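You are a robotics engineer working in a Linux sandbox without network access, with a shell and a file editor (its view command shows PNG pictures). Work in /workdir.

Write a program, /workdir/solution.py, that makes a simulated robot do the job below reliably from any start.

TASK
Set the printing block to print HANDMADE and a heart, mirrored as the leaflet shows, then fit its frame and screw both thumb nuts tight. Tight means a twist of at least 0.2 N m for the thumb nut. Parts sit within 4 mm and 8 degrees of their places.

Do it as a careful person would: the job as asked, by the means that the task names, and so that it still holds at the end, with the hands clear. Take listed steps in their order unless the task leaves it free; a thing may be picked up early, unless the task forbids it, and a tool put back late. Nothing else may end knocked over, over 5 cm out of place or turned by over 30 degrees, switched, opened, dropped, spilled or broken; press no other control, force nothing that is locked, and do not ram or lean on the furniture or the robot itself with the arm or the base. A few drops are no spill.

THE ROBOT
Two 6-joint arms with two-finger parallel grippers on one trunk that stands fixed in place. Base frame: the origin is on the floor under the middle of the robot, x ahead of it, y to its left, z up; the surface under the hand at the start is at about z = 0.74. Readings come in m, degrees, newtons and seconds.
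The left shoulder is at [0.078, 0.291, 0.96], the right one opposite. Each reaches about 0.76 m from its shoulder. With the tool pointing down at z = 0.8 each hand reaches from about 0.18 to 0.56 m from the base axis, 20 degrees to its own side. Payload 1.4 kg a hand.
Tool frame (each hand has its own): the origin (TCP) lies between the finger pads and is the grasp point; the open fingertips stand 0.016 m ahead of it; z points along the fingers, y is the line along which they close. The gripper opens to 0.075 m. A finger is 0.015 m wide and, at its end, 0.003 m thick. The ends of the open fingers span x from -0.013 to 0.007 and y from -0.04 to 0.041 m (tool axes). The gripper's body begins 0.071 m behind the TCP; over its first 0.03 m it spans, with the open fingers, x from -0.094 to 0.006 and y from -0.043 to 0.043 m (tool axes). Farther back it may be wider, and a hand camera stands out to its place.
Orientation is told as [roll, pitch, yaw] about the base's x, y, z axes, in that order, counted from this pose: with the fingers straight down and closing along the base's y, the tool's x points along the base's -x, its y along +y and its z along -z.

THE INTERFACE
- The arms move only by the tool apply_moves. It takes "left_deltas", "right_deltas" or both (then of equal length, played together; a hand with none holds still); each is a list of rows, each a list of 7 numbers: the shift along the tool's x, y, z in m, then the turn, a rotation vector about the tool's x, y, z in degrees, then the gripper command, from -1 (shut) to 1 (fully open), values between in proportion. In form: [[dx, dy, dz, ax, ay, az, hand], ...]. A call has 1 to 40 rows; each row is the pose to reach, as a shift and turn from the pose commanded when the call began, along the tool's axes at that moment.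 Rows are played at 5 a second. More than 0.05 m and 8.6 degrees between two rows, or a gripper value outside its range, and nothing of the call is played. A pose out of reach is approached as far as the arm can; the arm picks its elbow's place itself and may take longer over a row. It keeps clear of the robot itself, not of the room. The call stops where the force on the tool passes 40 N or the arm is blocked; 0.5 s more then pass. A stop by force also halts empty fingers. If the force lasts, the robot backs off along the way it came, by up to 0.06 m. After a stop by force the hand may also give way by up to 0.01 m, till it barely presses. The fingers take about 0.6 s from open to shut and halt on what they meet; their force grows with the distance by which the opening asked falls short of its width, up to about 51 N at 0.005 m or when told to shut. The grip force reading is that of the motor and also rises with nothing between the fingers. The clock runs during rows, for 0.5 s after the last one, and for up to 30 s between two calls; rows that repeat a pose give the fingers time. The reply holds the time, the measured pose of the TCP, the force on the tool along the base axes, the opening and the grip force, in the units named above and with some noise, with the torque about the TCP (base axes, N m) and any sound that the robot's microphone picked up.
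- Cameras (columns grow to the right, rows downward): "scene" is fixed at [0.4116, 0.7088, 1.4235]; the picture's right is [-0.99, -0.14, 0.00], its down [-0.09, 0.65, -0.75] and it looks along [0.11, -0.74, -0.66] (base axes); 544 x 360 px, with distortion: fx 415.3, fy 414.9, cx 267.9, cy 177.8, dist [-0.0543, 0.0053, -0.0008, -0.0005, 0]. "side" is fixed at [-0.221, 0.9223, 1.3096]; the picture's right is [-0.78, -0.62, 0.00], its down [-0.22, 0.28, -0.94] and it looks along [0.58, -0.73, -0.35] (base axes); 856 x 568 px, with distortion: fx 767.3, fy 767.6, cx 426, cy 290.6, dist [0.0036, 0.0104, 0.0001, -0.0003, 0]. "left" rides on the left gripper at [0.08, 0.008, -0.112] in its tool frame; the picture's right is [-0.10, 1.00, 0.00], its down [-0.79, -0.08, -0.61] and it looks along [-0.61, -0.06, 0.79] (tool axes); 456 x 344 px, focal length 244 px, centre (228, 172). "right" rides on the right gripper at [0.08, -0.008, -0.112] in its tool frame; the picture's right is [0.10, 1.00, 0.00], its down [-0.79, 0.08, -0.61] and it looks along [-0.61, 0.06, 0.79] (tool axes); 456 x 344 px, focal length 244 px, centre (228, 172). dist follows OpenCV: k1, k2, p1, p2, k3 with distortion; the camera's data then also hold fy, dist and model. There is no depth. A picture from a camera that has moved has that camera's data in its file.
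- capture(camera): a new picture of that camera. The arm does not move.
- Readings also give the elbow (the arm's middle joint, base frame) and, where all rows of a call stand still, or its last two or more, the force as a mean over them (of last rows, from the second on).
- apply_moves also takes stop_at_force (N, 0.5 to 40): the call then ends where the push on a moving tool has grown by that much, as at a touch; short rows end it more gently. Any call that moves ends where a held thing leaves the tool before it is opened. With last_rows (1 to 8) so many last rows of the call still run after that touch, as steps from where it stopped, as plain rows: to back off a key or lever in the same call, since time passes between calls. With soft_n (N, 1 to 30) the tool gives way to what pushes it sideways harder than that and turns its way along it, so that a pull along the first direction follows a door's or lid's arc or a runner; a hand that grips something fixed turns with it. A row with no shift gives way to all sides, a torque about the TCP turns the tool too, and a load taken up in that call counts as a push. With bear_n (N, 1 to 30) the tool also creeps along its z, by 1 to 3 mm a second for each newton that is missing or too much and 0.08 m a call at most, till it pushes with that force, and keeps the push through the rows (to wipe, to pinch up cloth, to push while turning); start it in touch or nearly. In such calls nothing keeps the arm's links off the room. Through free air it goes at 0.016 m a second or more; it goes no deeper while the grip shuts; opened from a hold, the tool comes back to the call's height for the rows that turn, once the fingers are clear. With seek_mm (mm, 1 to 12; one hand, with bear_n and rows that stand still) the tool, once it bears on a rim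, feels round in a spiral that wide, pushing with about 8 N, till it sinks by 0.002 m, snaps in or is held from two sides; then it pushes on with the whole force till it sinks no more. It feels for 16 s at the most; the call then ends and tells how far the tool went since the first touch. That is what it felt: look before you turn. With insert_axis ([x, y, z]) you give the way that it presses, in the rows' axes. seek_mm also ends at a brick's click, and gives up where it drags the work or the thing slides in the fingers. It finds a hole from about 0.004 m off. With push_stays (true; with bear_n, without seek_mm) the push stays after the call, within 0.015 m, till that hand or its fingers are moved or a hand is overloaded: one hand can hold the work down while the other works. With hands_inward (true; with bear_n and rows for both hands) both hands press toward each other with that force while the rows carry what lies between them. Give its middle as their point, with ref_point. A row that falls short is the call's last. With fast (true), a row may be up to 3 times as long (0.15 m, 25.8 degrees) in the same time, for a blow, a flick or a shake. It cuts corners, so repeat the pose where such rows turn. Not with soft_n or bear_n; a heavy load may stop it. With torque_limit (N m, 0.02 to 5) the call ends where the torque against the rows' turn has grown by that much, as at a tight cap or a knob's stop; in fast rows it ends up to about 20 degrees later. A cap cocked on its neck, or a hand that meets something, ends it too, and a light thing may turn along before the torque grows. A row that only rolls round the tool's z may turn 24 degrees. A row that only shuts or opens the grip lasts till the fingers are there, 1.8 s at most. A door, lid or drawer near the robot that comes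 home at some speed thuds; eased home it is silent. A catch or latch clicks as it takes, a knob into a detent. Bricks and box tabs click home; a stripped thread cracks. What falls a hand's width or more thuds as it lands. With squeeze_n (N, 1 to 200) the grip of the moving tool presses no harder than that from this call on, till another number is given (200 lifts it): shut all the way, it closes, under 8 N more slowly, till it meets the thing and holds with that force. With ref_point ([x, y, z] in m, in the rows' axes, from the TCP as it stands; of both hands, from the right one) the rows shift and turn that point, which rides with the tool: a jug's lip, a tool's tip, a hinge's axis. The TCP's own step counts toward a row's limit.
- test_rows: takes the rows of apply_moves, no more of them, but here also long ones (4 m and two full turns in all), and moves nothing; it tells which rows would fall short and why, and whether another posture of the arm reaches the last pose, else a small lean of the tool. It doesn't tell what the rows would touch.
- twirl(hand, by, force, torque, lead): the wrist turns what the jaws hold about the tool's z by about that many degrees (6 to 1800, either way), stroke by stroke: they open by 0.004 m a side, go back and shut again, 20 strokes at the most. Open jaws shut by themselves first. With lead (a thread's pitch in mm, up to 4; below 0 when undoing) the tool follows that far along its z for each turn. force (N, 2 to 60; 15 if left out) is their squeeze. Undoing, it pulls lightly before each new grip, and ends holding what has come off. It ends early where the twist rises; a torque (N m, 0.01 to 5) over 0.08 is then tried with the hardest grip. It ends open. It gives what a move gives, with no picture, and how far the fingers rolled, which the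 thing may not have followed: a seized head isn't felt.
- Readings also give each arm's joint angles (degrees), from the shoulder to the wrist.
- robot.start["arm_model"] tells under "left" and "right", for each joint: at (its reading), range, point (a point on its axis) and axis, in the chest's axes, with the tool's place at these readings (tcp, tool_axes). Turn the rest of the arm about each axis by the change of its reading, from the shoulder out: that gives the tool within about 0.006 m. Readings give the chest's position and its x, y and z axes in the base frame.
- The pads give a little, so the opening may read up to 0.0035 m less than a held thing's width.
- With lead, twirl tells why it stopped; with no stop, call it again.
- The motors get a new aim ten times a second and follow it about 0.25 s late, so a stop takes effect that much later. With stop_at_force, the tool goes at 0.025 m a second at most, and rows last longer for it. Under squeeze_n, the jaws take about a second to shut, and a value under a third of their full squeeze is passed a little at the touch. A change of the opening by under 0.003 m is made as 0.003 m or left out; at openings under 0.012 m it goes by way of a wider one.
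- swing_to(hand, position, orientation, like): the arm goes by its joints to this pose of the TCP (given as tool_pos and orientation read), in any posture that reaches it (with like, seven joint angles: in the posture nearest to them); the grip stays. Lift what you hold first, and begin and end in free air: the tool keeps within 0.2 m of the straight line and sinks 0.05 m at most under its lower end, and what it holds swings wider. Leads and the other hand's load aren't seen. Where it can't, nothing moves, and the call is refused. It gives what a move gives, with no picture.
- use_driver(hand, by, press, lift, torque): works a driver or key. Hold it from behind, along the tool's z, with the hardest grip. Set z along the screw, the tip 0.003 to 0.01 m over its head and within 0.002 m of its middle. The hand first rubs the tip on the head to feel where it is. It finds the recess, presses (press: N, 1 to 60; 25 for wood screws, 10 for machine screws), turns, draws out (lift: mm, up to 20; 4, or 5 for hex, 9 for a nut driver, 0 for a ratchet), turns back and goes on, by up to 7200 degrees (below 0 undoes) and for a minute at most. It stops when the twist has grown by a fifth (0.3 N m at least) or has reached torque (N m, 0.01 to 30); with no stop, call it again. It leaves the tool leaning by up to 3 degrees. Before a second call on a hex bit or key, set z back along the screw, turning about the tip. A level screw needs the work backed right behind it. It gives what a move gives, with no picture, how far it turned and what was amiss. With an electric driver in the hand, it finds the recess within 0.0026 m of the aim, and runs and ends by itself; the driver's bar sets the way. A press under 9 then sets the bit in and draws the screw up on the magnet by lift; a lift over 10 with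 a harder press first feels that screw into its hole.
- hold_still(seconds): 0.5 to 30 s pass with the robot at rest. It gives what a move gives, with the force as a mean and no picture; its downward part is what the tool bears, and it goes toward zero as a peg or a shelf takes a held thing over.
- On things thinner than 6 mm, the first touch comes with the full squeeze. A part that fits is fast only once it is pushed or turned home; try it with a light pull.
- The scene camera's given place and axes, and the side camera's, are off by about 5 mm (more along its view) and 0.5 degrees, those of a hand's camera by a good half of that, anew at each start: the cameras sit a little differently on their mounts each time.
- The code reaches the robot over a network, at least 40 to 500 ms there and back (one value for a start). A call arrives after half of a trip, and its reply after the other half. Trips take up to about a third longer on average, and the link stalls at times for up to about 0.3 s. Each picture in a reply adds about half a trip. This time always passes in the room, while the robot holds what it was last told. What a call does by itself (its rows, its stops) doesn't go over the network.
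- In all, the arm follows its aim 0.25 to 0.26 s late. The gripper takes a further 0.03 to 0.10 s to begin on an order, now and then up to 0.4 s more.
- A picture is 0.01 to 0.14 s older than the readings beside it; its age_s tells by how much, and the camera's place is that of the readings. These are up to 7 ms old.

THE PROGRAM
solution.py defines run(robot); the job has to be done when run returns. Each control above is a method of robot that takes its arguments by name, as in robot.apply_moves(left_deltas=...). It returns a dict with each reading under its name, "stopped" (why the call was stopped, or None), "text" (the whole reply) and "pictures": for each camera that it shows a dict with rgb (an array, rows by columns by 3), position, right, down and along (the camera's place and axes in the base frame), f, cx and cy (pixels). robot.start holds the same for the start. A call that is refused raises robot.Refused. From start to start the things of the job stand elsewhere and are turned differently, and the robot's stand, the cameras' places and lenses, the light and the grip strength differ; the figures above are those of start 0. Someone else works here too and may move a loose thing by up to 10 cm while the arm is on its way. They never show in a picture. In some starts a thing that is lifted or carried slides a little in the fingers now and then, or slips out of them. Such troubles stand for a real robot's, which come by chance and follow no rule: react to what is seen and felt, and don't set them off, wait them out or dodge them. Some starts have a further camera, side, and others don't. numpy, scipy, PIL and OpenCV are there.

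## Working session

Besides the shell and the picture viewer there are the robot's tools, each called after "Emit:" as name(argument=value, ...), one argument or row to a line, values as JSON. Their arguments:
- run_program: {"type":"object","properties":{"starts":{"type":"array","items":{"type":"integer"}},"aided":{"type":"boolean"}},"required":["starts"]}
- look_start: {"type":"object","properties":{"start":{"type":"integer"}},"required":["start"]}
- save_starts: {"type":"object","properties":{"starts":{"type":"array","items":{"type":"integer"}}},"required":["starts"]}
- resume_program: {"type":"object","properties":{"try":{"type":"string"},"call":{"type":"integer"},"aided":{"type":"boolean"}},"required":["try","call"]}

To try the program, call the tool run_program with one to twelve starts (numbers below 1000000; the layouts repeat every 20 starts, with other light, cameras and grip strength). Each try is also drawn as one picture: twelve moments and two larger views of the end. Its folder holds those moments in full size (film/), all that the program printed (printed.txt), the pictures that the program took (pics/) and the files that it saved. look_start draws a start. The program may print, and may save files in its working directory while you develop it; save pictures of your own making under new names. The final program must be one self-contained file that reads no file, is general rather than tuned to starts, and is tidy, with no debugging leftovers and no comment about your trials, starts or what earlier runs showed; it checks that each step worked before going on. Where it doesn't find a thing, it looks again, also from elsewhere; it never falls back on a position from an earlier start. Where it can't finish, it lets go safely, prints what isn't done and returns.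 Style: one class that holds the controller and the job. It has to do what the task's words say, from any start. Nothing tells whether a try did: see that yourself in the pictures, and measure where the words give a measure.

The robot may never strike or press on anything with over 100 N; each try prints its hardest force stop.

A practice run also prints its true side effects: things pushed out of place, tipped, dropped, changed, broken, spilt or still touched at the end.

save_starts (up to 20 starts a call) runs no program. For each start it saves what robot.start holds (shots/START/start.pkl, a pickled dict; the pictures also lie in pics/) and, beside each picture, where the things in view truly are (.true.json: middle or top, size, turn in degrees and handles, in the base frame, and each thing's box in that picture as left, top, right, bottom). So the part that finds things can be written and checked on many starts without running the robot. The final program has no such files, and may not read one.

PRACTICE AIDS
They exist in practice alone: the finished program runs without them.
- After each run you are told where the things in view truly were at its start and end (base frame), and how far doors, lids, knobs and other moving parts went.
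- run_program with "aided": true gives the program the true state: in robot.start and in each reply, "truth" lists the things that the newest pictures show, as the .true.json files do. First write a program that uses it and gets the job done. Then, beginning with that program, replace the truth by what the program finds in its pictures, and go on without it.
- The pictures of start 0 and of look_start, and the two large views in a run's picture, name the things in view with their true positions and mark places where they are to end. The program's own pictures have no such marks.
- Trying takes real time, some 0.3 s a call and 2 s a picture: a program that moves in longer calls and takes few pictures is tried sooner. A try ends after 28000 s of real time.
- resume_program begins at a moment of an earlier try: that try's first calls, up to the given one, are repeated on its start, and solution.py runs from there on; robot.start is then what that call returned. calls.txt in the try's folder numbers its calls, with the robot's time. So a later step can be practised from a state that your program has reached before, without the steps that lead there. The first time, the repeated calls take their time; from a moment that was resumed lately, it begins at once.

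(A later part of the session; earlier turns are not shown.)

```bash
cd /workdir && cat src/p2_vision.py src/p3_search.py
```

```text
class Vision:
    # ------------------------------------------------------------------ fitting the model to a picture

    @staticmethod
    def make_body(kind, pose, covariance=None, parent=None, shape=None):
        return Record(kind=kind, shape=shape or SHAPES.get(kind), pose=pose, covariance=covariance, parent=parent,
                      letter=None, sureness=0.0, lost=False, agreement=0.0, shown=0, tried=[])

    @staticmethod
    def chain(body):
        """A body and all that it rides on."""
        while body is not None:
            yield body
            body = body.parent

    def place_of(self, body):
        """A body's pose in the world."""
        pose = np.eye(4)
        for link in self.chain(body):
            pose = link.pose @ pose
        return pose

    def rides_on(self, body, other):
        return other in self.chain(body)

    @staticmethod
    def make_view(picture, carrier, mount):
        """A picture without lens distortion, from a camera that sits on this carrier."""
        rgb, f = np.asarray(picture["rgb"], np.float32), picture["f"]
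        middle = np.array([picture["cx"], picture["cy"]]) - 0.5
        if picture.get("dist") is not None:
            lens, plain = (np.array([[f, 0, middle[0]], [0, fy, middle[1]], [0, 0, 1]]) for fy in (picture["fy"], f))
            rgb = cv2.undistort(rgb, lens, np.asarray(picture["dist"], float), None, plain)
        return Record(rgb=rgb, f=f, middle=middle, carrier=carrier, mount=mount, size=np.array(rgb.shape[1::-1]), scores=None, fitted=False)

    @staticmethod
    def features(rgb):
        logs = np.log(np.maximum(rgb, 0) + 8)
        return np.stack([logs.mean(-1), logs[..., 0] - logs[..., 1], logs[..., 1] - logs[..., 2]], -1)

    @staticmethod
    def project(view, local):
        """Pixels of points that are given in the camera's frame."""
        return view.f * local[..., :2] / np.maximum(local[..., 2:], 1e-4) + view.middle

    @staticmethod
    def rays(view, pixels):
        return np.concatenate([(pixels - view.middle) / view.f, np.ones_like(pixels[..., :1])], -1)

    def in_camera(self, view, body=None):
        return inverse(view.carrier.pose @ view.mount) @ self.place_of(body)

    def cast(self, view, bodies, pixels):
        """What the model shows at these pixels: body index (-1: none), face, material and depth."""
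        rays = self.rays(view, pixels.reshape(-1, 2))
        index, face = np.full(len(rays), -1), np.zeros(len(rays), int)
        material, depth = np.full(len(rays), TABLE), np.full(len(rays), np.inf)
        for number, body in enumerate(bodies):
            pose = self.in_camera(view, body)
            origin = inverse(pose)[:3, 3]
            for part in body.shape.parts:
                cone = apply(pose, part.corners)
                near = np.arange(len(rays))
                if cone[:, 2].min() > 0.005:
                    flat = cone[:, :2] / cone[:, 2:]
                    low, high = flat.min(0), flat.max(0)
                    near = np.flatnonzero((rays[:, 0] >= low[0]) & (rays[:, 0] <= high[0]) & (rays[:, 1] >= low[1]) & (rays[:, 1] <= high[1]))
                if not len(near):
                    continue
                slope = rays[near] @ (pose[:3, :3] @ part.planes[:, :3].T)
                slope[np.abs(slope) < 1e-12] = 1e-12
                reach = -(part.planes[:, :3] @ origin + part.planes[:, 3]) / slope
                entries = np.where(slope < 0, reach, -np.inf)
                entry, which = entries.max(1), entries.argmax(1)
                hit = (entry <= np.where(slope > 0, reach, np.inf).min(1)) & (entry > 0) & (entry < depth[near])
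                rows = near[hit]
                index[rows], face[rows], material[rows], depth[rows] = number, part.faces[which[hit]], part.material, entry[hit]
        return [a.reshape(pixels.shape[:-1]) for a in (index, face, material, depth)]

    def visible_edges(self, view, bodies, count=None, clear=2.2):
        """The edge pieces of the first so many bodies that the model shows with plain faces on both sides."""
        owner = np.concatenate([np.full(len(b.shape.pieces), n) for n, b in enumerate(bodies[:count])])
        own = np.concatenate([b.shape.pieces for b in bodies[:count]])
        local = np.concatenate([apply(self.in_camera(view, b), b.shape.pieces) for b in bodies[:count]])
        ends = self.project(view, local)
        length = np.linalg.norm(ends[:, 1] - ends[:, 0], axis=1)
        keep = (local[..., 2].min(1) > 0.02) & (length > 1.5) & np.all((ends > 4) & (ends < view.size - 5), axis=(1, 2))
        owner, own, local, ends, length = (a[keep] for a in (owner, own, local, ends, length))
        middle, along = self.project(view, local.mean(1)), ends[:, 1] - ends[:, 0]
        normal = np.c_[-along[:, 1], along[:, 0]] / length[:, None]
        probes = (middle[:, None, None] + np.array([-0.3, 0.3])[:, None, None] * along[:, None, None]
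                  + np.array([-clear, -0.7, 0.7, clear])[:, None] * normal[:, None, None])
        index, face, material, depth = self.cast(view, bodies, probes)
        name = index * 100 + face
        keep = np.all(name[..., :2] == name[:, :1, :1], axis=(1, 2)) & np.all(name[..., 2:] == name[:, :1, 2:3], axis=(1, 2))
        keep &= name[:, 0, 1] != name[:, 0, 2]
        gap = depth[:, :, 1:3].mean(1) - local[..., 2].mean(1)[:, None]
        keep &= np.any((index[:, 0, 1:3] == owner[:, None]) & (np.abs(gap) < 0.006), axis=1) & (gap.min(1) > -0.006)
        wide = middle[:, None] + 4 * np.array([[1, 0], [-1, 0], [0, 1], [0, -1]])
        by_finger = np.any(self.cast(view, [b for b in bodies if b.kind == "hand"], wide)[0] >= 0, axis=1)
        in_hand = np.array([self.rides_on(b, view.carrier) for b in bodies])[owner]
        keep &= ~by_finger | in_hand & np.all(material[:, 0] != FINGER, axis=1)
        return Record(owner=owner[keep], axis=np.abs(own[:, 1] - own[:, 0]).argmax(1)[keep], point=own.mean(1)[keep], middle=middle[keep],
                      along=along[keep], normal=normal[keep], length=length[keep], sides=material[keep, 0, 1:3])

    def find_edges(self, view, edges, radius):
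        """Searches across each piece for its step in colour; adds the offset found and its spread."""
        across = np.arange(-radius - 3, radius + 3.01, 0.5)
        spots = (edges.middle[:, None, None] + across[:, None, None] * edges.normal[:, None, None]
                 + np.linspace(-0.4, 0.4, 5)[:, None] * edges.along[:, None, None]).astype(np.float32)
        flat = spots.reshape(len(spots), -1, 2)
        profile = cv2.remap(view.rgb, flat[..., 0], flat[..., 1], cv2.INTER_CUBIC, borderMode=cv2.BORDER_REPLICATE)
        profile = profile.reshape(*spots.shape[:3], 3).mean(2)
        slope = gaussian_filter1d(self.features(profile), 1.5, axis=1, order=1) * 2
        weights = np.array([0.35, 1.0, 0.8])
        wanted = (LOOKS[edges.sides[:, 1]] - LOOKS[edges.sides[:, 0]]) * weights
        contrast = np.linalg.norm(wanted, axis=1)
        score = np.einsum("nmc,nc->nm", slope * weights, wanted) / np.maximum(contrast, 1e-6)[:, None]
        plain = contrast < 1e-6
        score[plain] = 0.35 * np.abs(slope[plain, :, 0])
        peak = (score >= np.roll(score, 1, 1)) & (score > np.roll(score, -1, 1)) & (np.abs(across) <= radius)
        best = np.argmax(np.where(peak, score * np.exp(-0.7 * (across / radius) ** 2), -1), axis=1).clip(6, len(across) - 7)
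        rows = np.arange(len(best))
        strength = np.where(peak[rows, best], score[rows, best], 0)
        light = np.maximum(profile, 0) ** GAMMA
        step = light[rows, best + 4] - light[rows, best - 4]
        rise = np.einsum("nmc,nc->nm", gaussian_filter1d(light, 1.2, axis=1, order=1), step / (np.linalg.norm(step, axis=1, keepdims=True) + 1e-6))
        near = best[:, None] + np.arange(-3, 4)
        top = near[rows, np.argmax(rise[rows[:, None], near], axis=1)]
        before, at, after = (rise[rows, top + k] for k in (-1, 0, 1))
        height = np.linalg.norm(profile[rows, best + 4] - profile[rows, best - 4], axis=1) + 1e-6
        edges.offset = across[top] + 0.25 * np.clip((before - after) / np.minimum(before - 2 * at + after, -1e-6), -1, 1)
        edges.found = (strength > np.where(plain, 0.02, 0.12 * contrast)) & (at >= np.maximum(before, after)) & (height > 8)
        edges.spread = np.sqrt((0.2 ** 2 + (8 / height) ** 2) * np.maximum(1, 8 / edges.length))

    def edge_slopes(self, view, bodies, edges, free):
        """Where the edges lie in the picture, and how they shift with the six numbers of each free body."""
        slots = {id(body): slice(6 * k, 6 * k + 6) for k, body in enumerate(free)}
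        rows, pixels = np.zeros((len(edges.owner), 6 * len(free))), np.zeros((len(edges.owner), 2))
        camera = view.carrier.pose @ view.mount
        for number in np.unique(edges.owner):
            mine, body = edges.owner == number, bodies[number]
            point = apply(self.place_of(body), edges.point[mine])
            local, way = apply(inverse(camera), point), edges.normal[mine]
            pixels[mine] = self.project(view, local)
            pull = (np.c_[way, -np.sum(way * local[:, :2], 1) / local[:, 2]] * view.f / local[:, 2:]) @ camera[:3, :3].T
            for link, sign in [(link, 1) for link in self.chain(body)] + [(view.carrier, -1)]:
                if id(link) in slots:
                    axes, lever = self.place_of(link.parent)[:3, :3], point - self.place_of(link)[:3, 3]
                    rows[mine, slots[id(link)]] += sign * np.c_[pull @ axes, np.cross(lever, pull) @ axes]
        return pixels, rows

    def fit(self, view, bodies, free, radii, count=None):
        """Fits the free bodies to the picture's edges. Returns the edges and the new covariance of each free body."""
        prior = block_diag(*[np.linalg.inv(body.covariance) for body in free])
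        starts, state, normal = [body.pose for body in free], np.zeros(len(prior)), prior
        for radius in radii:
            edges = self.visible_edges(view, bodies, count)
            edges.good = np.zeros(len(edges.owner), bool)
            if not len(edges.owner):
                break
            self.find_edges(view, edges, radius)
            seen = edges.middle + edges.offset[:, None] * edges.normal
            pixels, rows = self.edge_slopes(view, bodies, edges, free)
            offsets, before = np.sum((seen - pixels) * edges.normal, 1), state
            for tolerance in (radius / 2, radius / 3, radius / 5, radius / 8):
                misfit = offsets - rows @ (state - before)
                scale = np.hypot(tolerance, 1.5 * edges.spread)
                weight = edges.found / (edges.spread ** 2 + (tolerance / 2) ** 2) / (1 + (misfit / scale) ** 2) ** 2 / 3
                normal = rows.T @ (rows * weight[:, None]) + prior
                state = state + np.linalg.solve(normal, rows.T @ (weight * misfit) - prior @ state)
            edges.misfit, edges.weight, edges.rows = offsets - rows @ (state - before), weight, rows
            edges.good = edges.found & (np.abs(edges.misfit) < 0.8)
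            for body, start, step in zip(free, starts, state.reshape(-1, 6)):
                body.pose = moved(start, step)
        covariance = np.linalg.inv(normal)
        return edges, [covariance[k:k + 6, k:k + 6] for k in range(0, len(prior), 6)]

class Search:
    # ------------------------------------------------------------------ finding things by their colours

    def colour_scores(self, view, bodies):
        """For each pixel and material, how well they agree (-1 to 1); 0 where a hand is in the way."""
        if view.scores is None:
            looks = self.features(cv2.GaussianBlur(view.rgb, (0, 0), 0.7))
            material = self.render(view, [b for b in bodies if b.kind in ("board", "hand")], 4)[2]
            sample = looks[2::4, 2::4][material == BOARD]
            if len(sample) > 200:
                view.carrier.green = np.median(sample[sample[:, 1] <= np.median(sample[:, 1])], axis=0)
            looks -= view.carrier.green
            distance = np.stack([np.sum(np.square((looks - look) / LOOK_WIDTHS), -1) for look in LOOKS.astype(np.float32)], -1)
            scores = np.exp(-0.25 * (distance - distance.min(-1, keepdims=True)))
            view.scores = np.stack([scores[..., [k] + ALSO_SHOWS.get(k, [])].max(-1) for k in range(len(LOOKS))], -1) * 2 - 1
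            view.free = cv2.resize((material != FINGER).astype(np.uint8), tuple(view.size), interpolation=cv2.INTER_NEAREST)
            view.scores *= view.free[..., None]
        return view.scores

    def render(self, view, bodies, step):
        """The model's picture at every so many pixels."""
        columns, rows = (np.arange(step // 2, size, step, dtype=float) for size in view.size)
        return self.cast(view, bodies, grid(columns, rows).reshape(len(rows), len(columns), 2))

    def align_roughly(self, view, bodies, span):
        """Turns the camera by up to this angle so that the model's colours cover the picture's."""
        width, height = view.size
        pixels = grid(np.arange(-40.0, width + 40, 5), np.arange(-40.0, height, 5))
        material = self.cast(view, [b for b in bodies if b.kind != "hand" and not self.rides_on(b, view.carrier)], pixels)[2]
        scores = self.colour_scores(view, bodies)
        scores = ((scores - scores[view.free > 0].mean(0)) * view.free[..., None]).astype(np.float32)
        rays, best, step = self.rays(view, pixels), np.zeros(3), span / 3
        steps = grid(*[np.arange(-3, 4)] * 3)
        for blur in (4, 2, 1):
            soft = np.pad(cv2.GaussianBlur(scores, (0, 0), blur), ((1, 1), (1, 1), (0, 0)))
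            tries = best + steps * step
            spots = self.project(view, rays @ Rotation.from_rotvec(tries).as_matrix()).round().astype(int) + 1
            total = soft[spots[..., 1].clip(0, height + 1), spots[..., 0].clip(0, width + 1), material].sum(1)
            best, step = tries[np.argmax(total)], step / 3
        view.carrier.pose = view.carrier.pose @ view.mount @ turn(*best) @ inverse(view.mount)

    def ground_point(self, view, pixel, height):
        """Where the ray through this pixel meets the level plane at this height."""
        camera = view.carrier.pose @ view.mount
        ray = self.rays(view, np.asarray(pixel, float)) @ camera[:3, :3].T
        return camera[:3, 3] + ray * ((height - camera[2, 3]) / np.minimum(ray[..., 2:], -1e-3))

    def coverage(self, view, bodies, body):
        """How well the colours agree where the model shows this body (-1 to 1), and what share of it shows."""
        outline = self.project(view, apply(self.in_camera(view, body), body.shape.corners))
        low, high = outline.min(0), outline.max(0)
        pixels = grid(*np.linspace(low, high, 30).T)
        pixels = pixels[self.cast(view, [body], pixels)[0] == 0]
        inside = pixels[np.all((pixels >= 0) & (pixels <= view.size - 1), axis=1)]
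        index, _, material, _ = self.cast(view, [body] + [b for b in bodies if b is not body], inside)
        columns, rows = inside[index == 0].round().astype(int).T
        if not len(rows):
            return 0.0, 0.0
        return self.colour_scores(view, bodies)[rows, columns, material[index == 0]].mean(), len(rows) / len(pixels)

    def sought_shape(self, kind):
        """The shape to search for; the holder comes with all that rides on it."""
        riders = [body for body in self.bodies if body.parent and body.parent.kind == kind and not body.lost]
        solids = [(apply(body.pose, part.corners) / MM, part.material) for body in riders for part in body.shape.parts]
        return Record(**{**vars(SHAPES[kind]), "parts": SHAPES[kind].parts + (make_shape(solids).parts if solids else [])})

    def stray_blobs(self, view, bodies, kind):
        """Pixel middles of the patches in this kind's colour that no known body accounts for, largest first."""
        material, shape = MAIN_MATERIAL[kind], SHAPES[kind]
        mask = self.colour_scores(view, bodies)[..., material] > 0.8
        shown = self.render(view, bodies, 2)[2]
        grounds = [BOARD, CRADLE] + [TABLE] * (kind != "frame") + [WALNUT, METAL] * bool(self.of_kind(kind, lost=True))
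        known = np.isin(shown, grounds, invert=True) | (shown == material)
        mask &= cv2.resize(cv2.dilate(known.astype(np.uint8), np.ones((3, 3))), tuple(view.size), interpolation=cv2.INTER_NEAREST) == 0
        count, _, stats, middles = cv2.connectedComponentsWithStats(cv2.morphologyEx(mask.astype(np.uint8), cv2.MORPH_CLOSE, np.ones((3, 3))))
        points = self.ground_point(view, middles, shape.middle[2])
        area = stats[:, 4] * (apply(inverse(view.carrier.pose @ view.mount), points)[:, 2] / view.f / shape.radius) ** 2
        on_board = apply(inverse(self.board.pose), points)
        keep = (np.abs(on_board[:, 1]) < 0.45) & (on_board[:, 0] > -0.28) & (on_board[:, 0] < 0.16) & (area > 0.08) & (stats[:, 4] > 8)
        return [middles[k] for k in np.argsort(-area) if k and keep[k]]

    def match(self, view, bodies, kind, poses, reach):
        """Slides each pose over the picture by up to reach pixels. Returns the best pose and its merit (up to 1)."""
        trial = self.make_body(kind, poses[0], shape=self.sought_shape(kind))
        middle = apply(self.in_camera(view, trial), trial.shape.middle)
        radius = view.f * trial.shape.radius * np.linalg.norm(middle) / middle[2] ** 2
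        step = max(1.0, radius / 40)
        half, slide = int(radius / step) + 4, int(np.ceil(reach / step))
        centre, line = self.project(view, middle), np.arange(-half - slide, half + slide + 1) * step
        window = (centre + grid(line, line).reshape(len(line), len(line), 2)).astype(np.float32)
        scores = self.colour_scores(view, bodies)
        materials = {part.material for part in trial.shape.parts}
        patches = np.array([cv2.remap(np.ascontiguousarray(plane, np.float32), window, None, cv2.INTER_LINEAR) for plane in scores.transpose(2, 0, 1)])
        index, _, material, depth = self.cast(view, [b for b in bodies if b.kind not in ("board", "cradle")], window)
        known, camera = index >= 0, view.carrier.pose @ view.mount
        heights = apply(camera, self.rays(view, window) * np.minimum(depth, 9)[..., None])[..., 2]
        hidden = known & (depth < middle[2]) & (heights > apply(trial.pose, trial.shape.corners)[:, 2].min() + 3 * MM)
        unexplained = np.maximum(-np.take_along_axis(patches, material[None], 0)[0], -0.3)
        patches[:, known] = np.minimum(patches, unexplained)[:, known]
        patches[:, hidden] = 0
        rim = -np.maximum(patches[MAIN_MATERIAL[kind]], 0)
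        best = (-np.inf, poses[0], None, 1)
        for trial.pose in poses:
            index, _, material, _ = self.cast(view, [trial], window[slide:-slide, slide:-slide])
            inside = (index == 0).astype(np.float32)
            total = cv2.matchTemplate(rim, cv2.dilate(inside, np.ones((7, 7))) - inside, cv2.TM_CCORR)
            for k in materials:
                total += cv2.matchTemplate(patches[k], (material == k).astype(np.float32), cv2.TM_CCORR)
            _, peak, _, spot = cv2.minMaxLoc(total)
            if peak > best[0]:
                best = (peak, trial.pose, (np.array(spot) - slide) * step, inside.sum())
        peak, pose, slid, area = best
        height = apply(pose, trial.shape.middle)[2]
        return shift(*(self.ground_point(view, centre + slid, height) - self.ground_point(view, centre, height))) @ pose, peak / max(area, 1)

    @staticmethod
    def resting_pose(kind, rest, yaw, point, height):
        """The pose of a thing that lies that way up, with its middle over this point."""
        shape, pose = SHAPES[kind], turn(0, 0, yaw) @ rest
        pose[:2, 3] = point[:2] - apply(pose, shape.middle)[:2]
        pose[2, 3] = height - apply(pose, shape.corners)[:, 2].min()
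        return pose

    def locate(self, view, bodies, kind, pixel, rests, heights):
        """The pose in which a thing of this kind best explains the patch at this pixel, and its merit."""
        shape, found = SHAPES[kind], []
        for rest, height in product(rests, heights):
            lift = apply(self.resting_pose(kind, rest, 0, np.zeros(2), height), shape.middle)[2]
            point = self.ground_point(view, pixel, lift)
            reach = 0.6 * shape.radius * view.f / np.linalg.norm(point - (view.carrier.pose @ view.mount)[:3, 3])
            step = 20 * DEG if shape.radius < 0.05 else 6 * DEG
            circle_of_turns = np.pi if abs(rest[2, 2]) > 0.9 else 2 * np.pi
            yaws = np.arange(0, circle_of_turns, step) - np.pi / 2 if kind != "nut" or abs(rest[2, 2]) < 0.9 else [0.0]
            for _ in range(2):
                pose, merit = self.match(view, bodies, kind, [self.resting_pose(kind, rest, yaw, point, height) for yaw in yaws], reach)
                point, reach, step = apply(pose, shape.middle), reach / 3, step / 4
                yaws = yaw_of(pose @ inverse(rest)) + step * np.arange(-2, 3)
            found.append((merit - 0.1 * (rest[2, 2] < 0.9), pose))
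        merit, pose = max(found, key=lambda pair: pair[0])
        return pose, merit

    def match_letters(self, view, block, letters, reach):
        """How well each letter matches a block's top within reach mm, best first:
        the merit, the letter, whether it is upside down, and its offset in the block's x and y."""
        pose = self.in_camera(view, block)
        eye = inverse(pose)[:3, 3] - [0, 0, 35 * MM]
        margin = round(2 * reach)
        right, up = grid((np.arange(-margin, 28 + margin) - 13.5) / 2, (15.5 - np.arange(-margin, 32 + margin)) / 2).T
        points = apply(pose, np.c_[up, -right, np.full(len(up), 35.0)] * MM).reshape(32 + 2 * margin, -1, 3)
        pixels, probes = self.project(view, points), points[margin + 1:-margin:7, margin + 1:-margin:6]
        if (eye[2] < 0.45 * np.linalg.norm(eye) or view.f * eye[2] / (eye @ eye) < 0.55 / MM or pixels.min() < 0 or np.any(pixels > view.size - 1)
                or np.any(self.cast(view, self.scene(), self.project(view, probes))[3] < probes[..., 2] - 4 * MM)):
            return []
        ink, merits = -cv2.remap(view.rgb[..., 1].copy(), pixels.astype(np.float32), None, cv2.INTER_CUBIC), []
        for letter in letters:
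            for way in (1,) if letter in SAME_UPSIDE_DOWN else (1, -1):
                _, merit, _, spot = cv2.minMaxLoc(cv2.matchTemplate(ink, glyph_image(letter)[::way, ::way].copy(), cv2.TM_CCOEFF_NORMED))
                merits.append((merit, letter, way < 0, (margin - np.array(spot[::-1])) / 2 * MM))
        return sorted(merits, key=lambda entry: -entry[0])
```

```bash
cd /workdir && cat src/p5_look.py; cat an.py; cat t26.py
```

```text
class Look:
    # ------------------------------------------------------------------ looking

    def scene(self):
        return [body for body in self.bodies if not any(link.lost for link in self.chain(body))] + [arm.hand for arm in self.arms]

    def of_kind(self, kind, lost=False):
        return [body for body in self.bodies if body.kind == kind and body.lost == lost]

    def in_view(self, view, body):
        local = apply(self.in_camera(view, body), body.shape.corners)
        pixels = self.project(view, local[local[:, 2] > 0.02])
        return len(pixels) > 0 and np.all(pixels.max(0) > 0) and np.all(pixels.min(0) < view.size)

    def capture(self, name):
        return self.robot.capture(camera=name)["pictures"][name]

    def look(self, arm, search=False):
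        """Takes a picture with this hand's camera and brings the hand, its errors and all things in view up to date."""
        picture = self.capture(arm.name)
        slopes = self.predict_hand(arm)
        view = self.make_view(picture, arm.hand, arm.mount)
        if arm.calibration < 0.7 and arm.opening > FULL_OPENING - MM:
            self.calibrate_mount(arm, view)
        predicted, before = arm.hand.pose, arm.hand.covariance
        if self.register(view, 0.6) or self.register_anew(view):
            self.learn_errors(arm, slopes, step_to(predicted, arm.hand.pose), before, arm.hand.covariance)
            self.check_bodies(view)
            for kind in RESTS:
                for body in self.of_kind(kind, lost=True):
                    self.revive(view, body)
                if (self.of_kind(kind, lost=True) or search and kind in ("block", "nut")) and (kind == "holder" or not self.holder.lost):
                    self.add_strays(view, kind)
            self.read_letters(view)
        return view

    def calibrate_mount(self, arm, view):
        """Finds where the camera truly sits, from the outline of the open fingers."""
        shape, fits = hand_shape(round(FULL_OPENING / MM), True), []
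        for start in grid(*[[0, -5 * MM, 5 * MM]] * 3):
            fingers = self.make_body("fingers", shift(*start), spread(6, 6, 6, 0, 0, 0), arm.hand, shape)
            edges, _ = self.fit(view, [fingers], [fingers], (10, 6, 4, 3, 2))
            fits.append((edges.good.sum() / len(shape.pieces), fingers.pose[:3, 3]))
        share = max(share for share, _ in fits)
        if share > arm.calibration:
            offset = np.median([offset for other, offset in fits if other > 0.9 * share], axis=0)
            arm.calibration, arm.mount = share, shift(*-offset) @ arm.mount
            view.mount = arm.mount

    def in_doubt(self, view):
        """Whether the camera's pose is too unsure for a narrow search."""
        sway = np.sqrt(np.diag(view.carrier.covariance))
        return view.f * (sway[3:].max() + sway[:3].max() / np.linalg.norm(self.in_camera(view, self.board)[:3, 3])) > 5

    def register(self, view, share):
        """Fits the camera and the things in view, with a wide search if the narrow one fails.
        Returns whether this share of the edges agrees, from about where the camera should be."""
        bodies = [body for body in self.scene() if body.kind == "hand" or self.in_view(view, body)]
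        free = [view.carrier] + [body for body in bodies if body.kind != "hand" and body.covariance is not None]
        saved, in_doubt = [(body.pose, body.covariance) for body in free], self.in_doubt(view)
        for wide in (True,) if in_doubt else (False, True):
            for body, (pose, covariance) in zip(free, saved):
                body.pose, body.covariance = pose, covariance + self.unrest(body) * (25 if wide else 1)
            if wide and view.carrier.kind == "hand":
                self.align_roughly(view, bodies, 8 * DEG if in_doubt else 3 * DEG)
            view.edges, covariances = self.fit(view, bodies, free, (12, 8, 5, 3, 2) if wide else (5, 3, 2))
            around = np.array([not self.rides_on(body, view.carrier) for body in bodies])[view.edges.owner]
            step = step_to(saved[0][0], view.carrier.pose)
            view.fitted = (view.edges.good[around].sum() >= max(15, share * around.sum())
                           and step @ np.linalg.solve(view.carrier.covariance, step) < 60)
            if view.fitted:
                break
        for body, (pose, covariance), new in zip(free, saved, covariances):
            body.pose, body.covariance = (body.pose, new) if view.fitted else (pose, covariance)
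        for body in self.bodies:
            self.grade(body, view.edges, np.array([other is body for other in bodies])[view.edges.owner])
        return view.fitted

    @staticmethod
    def grade(body, edges, mine):
        """Notes how many edge pieces of a body show and what share of them agrees; no one direction outweighs the others."""
        counts = np.bincount(edges.axis[mine], minlength=3)
        weights = (np.minimum(counts, 6) / np.maximum(counts, 1))[edges.axis[mine]]
        body.shown, body.agreement = len(weights), weights @ edges.good[mine] / max(1, weights.sum())

    def register_anew(self, view):
        """Registers a picture in which the holder or the frame may lie elsewhere than the map has it."""
        saved = {body: dict(vars(body)) for body in (self.holder, self.frame)}
        for body in saved:
            if body.parent is None and not body.lost and self.in_view(view, body) and not self.in_doubt(view):
                body.shown, body.agreement = 0, 0.0
                self.follow(view, body)
        if not self.register(view, 0.4):
            for body, values in saved.items():
                vars(body).update(values)
        return view.fitted

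    @staticmethod
    def unrest(body):
        """How much a thing may shift unnoticed between two pictures."""
        if body.kind in ("hand", "camera"):
            return spread(0.2, 0.2, 0.2, 0.05, 0.05, 0.05)
        if body.parent is not None and body.parent.kind == "hand":
            return spread(0.15, 0.05, 0.15, 0.2, 0.4, 0.1)
        if body.parent is not None and body.kind == "nut":
            return spread(0, 0, 0.6, 0, 0, 0)
        return spread(0.2, 0.2, 0, 0, 0, 0.1 if body.shape.radius > 0.05 else 0.5 * (body.kind == "block"))

    def fit_alone(self, view, body, covariance, radii, others):
        """Fits one body while the camera and the others stay."""
        body.covariance = covariance
        edges, (body.covariance,) = self.fit(view, [body] + others, [body], radii, 1)
        self.grade(body, edges, edges.owner == 0)

    def refit(self, view, body, covariance):
        """Searches within this covariance for the pose in which a body's colours explain the picture best,
        and fits its edges from there."""
        riders = [other for other in self.scene() if other is not body and self.rides_on(other, body)]
        others = [other for other in self.scene() if not self.rides_on(other, body) and (other.kind == "hand" or self.in_view(view, other))]
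        outline = self.project(view, apply(self.in_camera(view, body), body.shape.corners))
        low, high = np.clip([outline.min(0) - 20, outline.max(0) + 20], 0, view.size - 1)
        pixels = grid(*[np.arange(int(a), int(b) + 1, max(1, int(np.sqrt(np.prod(high - low)) / 70))) for a, b in zip(low, high)])
        scores = self.colour_scores(view, self.scene())[pixels[:, 1], pixels[:, 0]]
        _, _, behind, distance = self.cast(view, others, pixels.astype(float))
        scores = scores - scores[np.arange(len(pixels)), behind, None]
        start, centre = body.pose, shift(*body.shape.middle)
        axes = np.linalg.cholesky(covariance).T

        def merit(state):
            body.pose = moved(start @ centre, state @ axes) @ inverse(centre)
            _, _, material, depth = self.cast(view, [body] + riders, pixels.astype(float))
            return scores[depth < distance, material[depth < distance]].sum()

        state = np.zeros(6)
        first = best = merit(state)
        scale = 0.015 * max(first, 0.3 * np.count_nonzero(self.cast(view, [body], pixels.astype(float))[0] == 0))
        ways = [way for way in np.eye(6) if np.linalg.norm(way @ axes * np.repeat([1, body.shape.radius], 3)) > 1.5 * MM]
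        ways += [(a + sign * b) * 0.7 for a, b in combinations(ways, 2) for sign in (1, -1)]
        for sizes in (-2, -1, 1, 2), (-1, -0.5, 0.5, 1), (-0.5, -0.25, 0.25, 0.5), (-0.2, 0.2):
            for way in ways:
                for trial in [state + size * way for size in sizes]:
                    if (value := merit(trial) - scale * trial @ trial) > best:
                        best, state = value, trial
        merit(state * (best > first + 2 * scale))
        self.fit_alone(view, body, covariance, (3, 2, 2), riders + others)

    def check_bodies(self, view):
        """Follows the parts that have slid in the fingers and the things that have shifted on the board."""
        for body in self.scene():
            if any(arm.held is body for arm in self.arms):
                before = dict(vars(body))
                if body.shown and (body.kind == "nut" or body.agreement < 0.7 or body.parent is not view.carrier):
                    self.refit(view, body, SLIDES[body.kind])
                if (body.kind == "block" and body.agreement < before["agreement"] + 0.2
                        or body.kind == "frame" and np.abs(apply(body.pose, STUDS) - apply(before["pose"], STUDS)).max() < 2 * MM):
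                    vars(body).update(before)
            elif body.kind in RESTS and body.shown >= 4 and body.agreement < 0.6:
                if body.parent is None or body.kind == "nut" and np.linalg.norm(self.in_camera(view, body)[:3, 3]) < 0.19:
                    self.follow(view, body)

    def follow(self, view, body):
        """Searches for a thing near its place in the map, and marks a loose one as lost if it should show but doesn't."""
        before = dict(vars(body))
        self.refit(view, body, self.unrest(body) * (25 if body.parent else 900 if body.shape.radius > 0.05 else 400))
        if body.agreement < max(0.55, before["agreement"] + 0.15) or body.shown < max(4, 0.6 * before["shown"]):
            vars(body).update(before)
        if body.parent is None and body.agreement < (0.3 if body is self.holder else 0.5):
            merit, share = self.coverage(view, self.scene(), body)
            if merit < 0 and share > (0.1 if body.shape.radius > 0.05 else 0.3):
                self.lose(body)

    def lose(self, body):
        """Keeps a thing in the map only as a hint of where to search."""
        body.lost = True

    def revive(self, view, body):
        """Takes a lost thing back into the map if the picture shows it in its seat, or the holder near its last place."""
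        places = {"holder": [body.pose], "frame": [shift(0, 0, HOLDER_TOP)], "block": [],
                  "nut": [shift(0, arm.side * STUDS[0, 1], 33 * MM) for arm in self.arms if not self.nut_on(arm)]}
        before = dict(vars(body))
        for place in places[body.kind]:
            vars(body).update(pose=place, parent=None if body is self.holder else self.holder, lost=False, shown=0, agreement=0.0)
            if body in self.scene() and self.in_view(view, body):
                self.follow(view, body)
                if body.shown >= 8 and body.agreement > 0.55 and self.coverage(view, self.scene(), body)[0] > 0.3:
                    return
        vars(body).update(before)

    def find_kit(self):
        """Starts the map with the board, the holder and the frame as the fixed camera shows them."""
        for retries in 2, 1, 0:
            picture = self.robot.start["pictures"]["scene"] if retries == 2 else self.capture("scene")
            self.scene_camera = self.make_body("camera", self.camera_pose(picture), spread(2, 2, 2, 0.2, 0.2, 0.2))
            view = self.make_view(picture, self.scene_camera, np.eye(4))
            self.board, self.bodies = self.make_body("board", shift(0.5, 0, 0)), []
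            self.colour_scores(view, [self.board] + self.scene())
            if all(self.add_large_body(view, kind) for kind in ("board", "holder", "frame")):
                _, self.holder, self.frame = self.bodies
                self.register(view, 0.4)
                self.bodies.append(self.make_body("cradle", shift(0, 0, -CRADLE_TOP) @ self.frame.pose))
                return
            for arm in self.arms:
                self.park(arm)
        raise Trouble("the board, the holder or the frame is not in sight")

    def add_large_body(self, view, kind):
        """Enters the best match for the one thing of this kind. Returns whether there is one."""
        found = [self.locate(view, self.scene(), kind, pixel, UPRIGHT, [CRADLE_TOP if kind == "frame" else 0.0])
                 for pixel in self.stray_blobs(view, self.scene(), kind)[:3]]
        pose, merit = max(found, key=lambda pair: pair[1], default=(None, 0.0))
        if merit > 0.35:
            pose = pose @ turn(0, 0, np.pi * (pose[0, 0] < 0))
            self.bodies.append(self.make_body(kind, pose, spread(20, 40, 0, 0, 0, 3) if kind == "board" else spread(5, 5, 0, 0, 0, 2)))
            self.board = self.bodies[0]
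        return merit > 0.35

    def floor_at(self, points):
        """The height of the board, or beside it of the table, under these points."""
        beside = np.any(np.abs(apply(inverse(self.board.pose), points)[..., :2]) > self.board.shape.corners.max(0)[:2] + 3 * MM, axis=-1)
        return -BOARD_THICKNESS * beside

    def likely_heights(self, view, kind, pixel):
        """The heights on which a thing of this kind may lie that shows at this pixel."""
        heights = [self.floor_at(self.ground_point(view, pixel, SHAPES[kind].middle[2]))]
        x, y, _ = np.abs(apply(inverse(self.holder.pose), self.ground_point(view, pixel, 35 * MM)))
        if kind != "holder" and x < 45 * MM and y < 140 * MM:
            heights += {"block": [SLOT_FLOOR, HOLDER_TOP], "frame": [HOLDER_TOP, STUD_TOP, PAD_TOP], "nut": [FRAME_TOP, THREAD_TOP]}[kind]
        return heights + [CRADLE_TOP] * (kind == "frame")

    def add_strays(self, view, kind):
        """Enters the things of this kind that the picture shows and the map lacks."""
        large = kind in ("holder", "frame")
        for pixel in self.stray_blobs(view, self.scene(), kind)[:12]:
            lost = self.of_kind(kind, lost=True)
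            if self.cast(view, [b for b in self.scene() if b.kind == kind], pixel[None])[0][0] >= 0 or large and not lost:
                continue
            pose, merit = self.locate(view, self.scene(), kind, pixel, RESTS[kind] if lost else UPRIGHT, self.likely_heights(view, kind, pixel))
            if merit < 0.25 or not large and np.linalg.norm((pose - view.carrier.pose @ view.mount)[:3, 3]) > 0.35:
                continue
            body = self.make_body(kind, pose @ turn(0, 0, np.pi * (large and pose[0, 0] < 0)), shape=self.sought_shape(kind))
            self.fit_alone(view, body, spread(3, 3, 0, 0, 0, 10 * (kind != "nut")), (4, 3, 2), self.scene())
            if lost and body.agreement < 0.5 and kind != "holder":
                self.refit(view, body, spread(4, 4, 8, 3, 8, 3) if large else spread(4, 4, 4, 15, 15, 10))
            merit, share = self.coverage(view, self.scene(), body)
            if merit > 0.3 and share > (0.4 if large else 0.6 if lost else 0.8) and body.agreement > 0.4:
                self.enter(body, lost)

    def enter(self, body, lost):
        """Puts a found thing in the map, as the nearest of the lost ones if there are any."""
        offsets = apply(inverse(self.holder.pose), body.pose[:3, 3]) - STUDS
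        if body.kind == "nut" and np.linalg.norm(offsets[:, :2], axis=1).min() < 5 * MM:
            body.pose, body.parent = shift(0, np.sign(offsets[:, 1].mean()) * STUDS[0, 1], max(offsets[0, 2], FRAME_TOP)), self.holder
        body.shape, body.covariance = SHAPES[body.kind], 50 * self.unrest(body) + (0 if body.parent else body.covariance)
        if lost:
            old = min(lost, key=lambda other: np.linalg.norm((self.place_of(other) - self.place_of(body))[:3, 3]))
            vars(old).update(vars(body), letter=old.letter)
        else:
            self.bodies.append(body)

    def read_letters(self, view):
        """Names the loose blocks, and measures by their letters where the blocks in the slot stand."""
        for block in self.of_kind("block"):
            if block.parent is self.holder:
                merit, _, upside_down, offset = (self.match_letters(view, block, [block.letter], 5) or [(None, None, False, None)])[0]
                block.shown, block.agreement = 0 if merit is None else 10, 0.0
                if block.shown and merit > 0.6 and not upside_down and abs(offset[0]) < 2.2 * MM:
                    block.pose, block.agreement = shift(0, offset[1]) @ block.pose, merit
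            elif block.shown and block.agreement > 0.4 and block.parent is None:
                merits = self.match_letters(view, block, GLYPHS, 1.5)
                if merits and merits[0][0] > 0.55 and merits[0][0] - merits[1][0] > max(0.08, block.sureness):
                    (_, block.letter, upside_down, _), block.sureness = merits[0], merits[0][0] - merits[1][0]
                    if upside_down or block.letter in SAME_UPSIDE_DOWN and block.pose[0, 0] < -0.1:
                        block.pose = block.pose @ turn(0, 0, np.pi)

"""an.py: helpers for reading a try's log"""
import sys,io,builtins
exec(open('/workdir/solution.py').read())
np.set_printoptions(precision=1,suppress=True,linewidth=220,legacy='1.25')
def load(run):
    f=open(f'/workdir/runs/{run}/log.pkl','rb'); out=[]
    while True:
        try: out.append(pickle.load(f))
        except EOFError: return out
def at(e):
    s=object.__new__(X); s.f=sys.stdout; s.n=0; s.restore(e['state']); return s
def view_of(s,e):
    arm=s.arms[e['arm']=='right']; return s.make_view(e['pic'],arm.hand,arm.mount)
def overlay(s,e,sc=3):
    v=view_of(s,e); B=s.scene(); E=s.visible_edges(v,B); s.find_edges(v,E,3)
    im=cv2.resize(v.rgb.clip(0,255).astype(np.uint8)[...,::-1],None,fx=sc,fy=sc,interpolation=cv2.INTER_CUBIC)
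    for m,a,f,r in zip(E.middle,E.along,E.found,E.offset):
        c=(255,0,0) if not f else (0,255,0) if abs(r)<0.8 else (0,0,255)
        cv2.line(im,tuple((((m-a*0.3+0.5)*sc-0.5)*16).round().astype(int)),tuple((((m+a*0.3+0.5)*sc-0.5)*16).round().astype(int)),c,1,cv2.LINE_AA,4)
    return im
def sheet(run,looks,box=(120,70,340,260),sc=3,cols=2,out='/workdir/tmp/o.png',raw=False):
    L=[e for e in load(run) if 'pic' in e]; ims=[]
    for k in looks:
        e=L[k-1]; im=cv2.resize(e['pic']['rgb'][...,::-1],None,fx=sc,fy=sc,interpolation=cv2.INTER_CUBIC) if raw else overlay(at(e),e,sc)
        im=im[box[1]*sc:box[3]*sc,box[0]*sc:box[2]*sc].copy(); cv2.putText(im,str(k),(4,18),0,0.6,(0,255,255),2); ims.append(im)
    while len(ims)%cols: ims.append(ims[0]*0)
    cv2.imwrite(out,np.vstack([np.hstack(ims[i:i+cols]) for i in range(0,len(ims),cols)]))
exec(open('an.py').read())
def pick(run,ns):
    L=[e for e in load(run) if 'pic' in e]
    return [e for e in L if e['n'] in ns]
ims=[]
for run,ns in (('034_start104',(261,265,274,286)),('034_start108',(413,418))):
    for e in pick(run,ns):
        im=overlay(at(e),e,3)[150:600,380:980].copy(); cv2.putText(im,run[-3:]+' '+str(e['n']),(4,18),0,0.6,(0,255,255),2); ims.append(im)
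cv2.imwrite('tmp/o.png',np.vstack([np.hstack(ims[i:i+2]) for i in range(0,6,2)]))
for k in range(100,112):
    L=[e for e in load(f'034_start{k}') if e.get('step')]
    s=at(L[-4])
    out=[]
    for arm in s.arms:
        arm.aim=s.joints_for(arm,s.stud(arm)@hand_pose((0,0,50),0,0))
        f,l=s.widest_stroke(arm)
        P=np.array([s.stud(arm)@moved(f,sh*step_to(f,l)) for sh in np.linspace(0,1,9)])
        J=s.joints_for(arm,P)/DEG
        out+=[arm.name,'lean',round(tilt_of(f@DOWN)/DEG),'from',round(yaw_of(f@DOWN)/DEG),'to',round(yaw_of(l@DOWN)/DEG),'bend',J[:,2].round()]
    print(k,*out)
```

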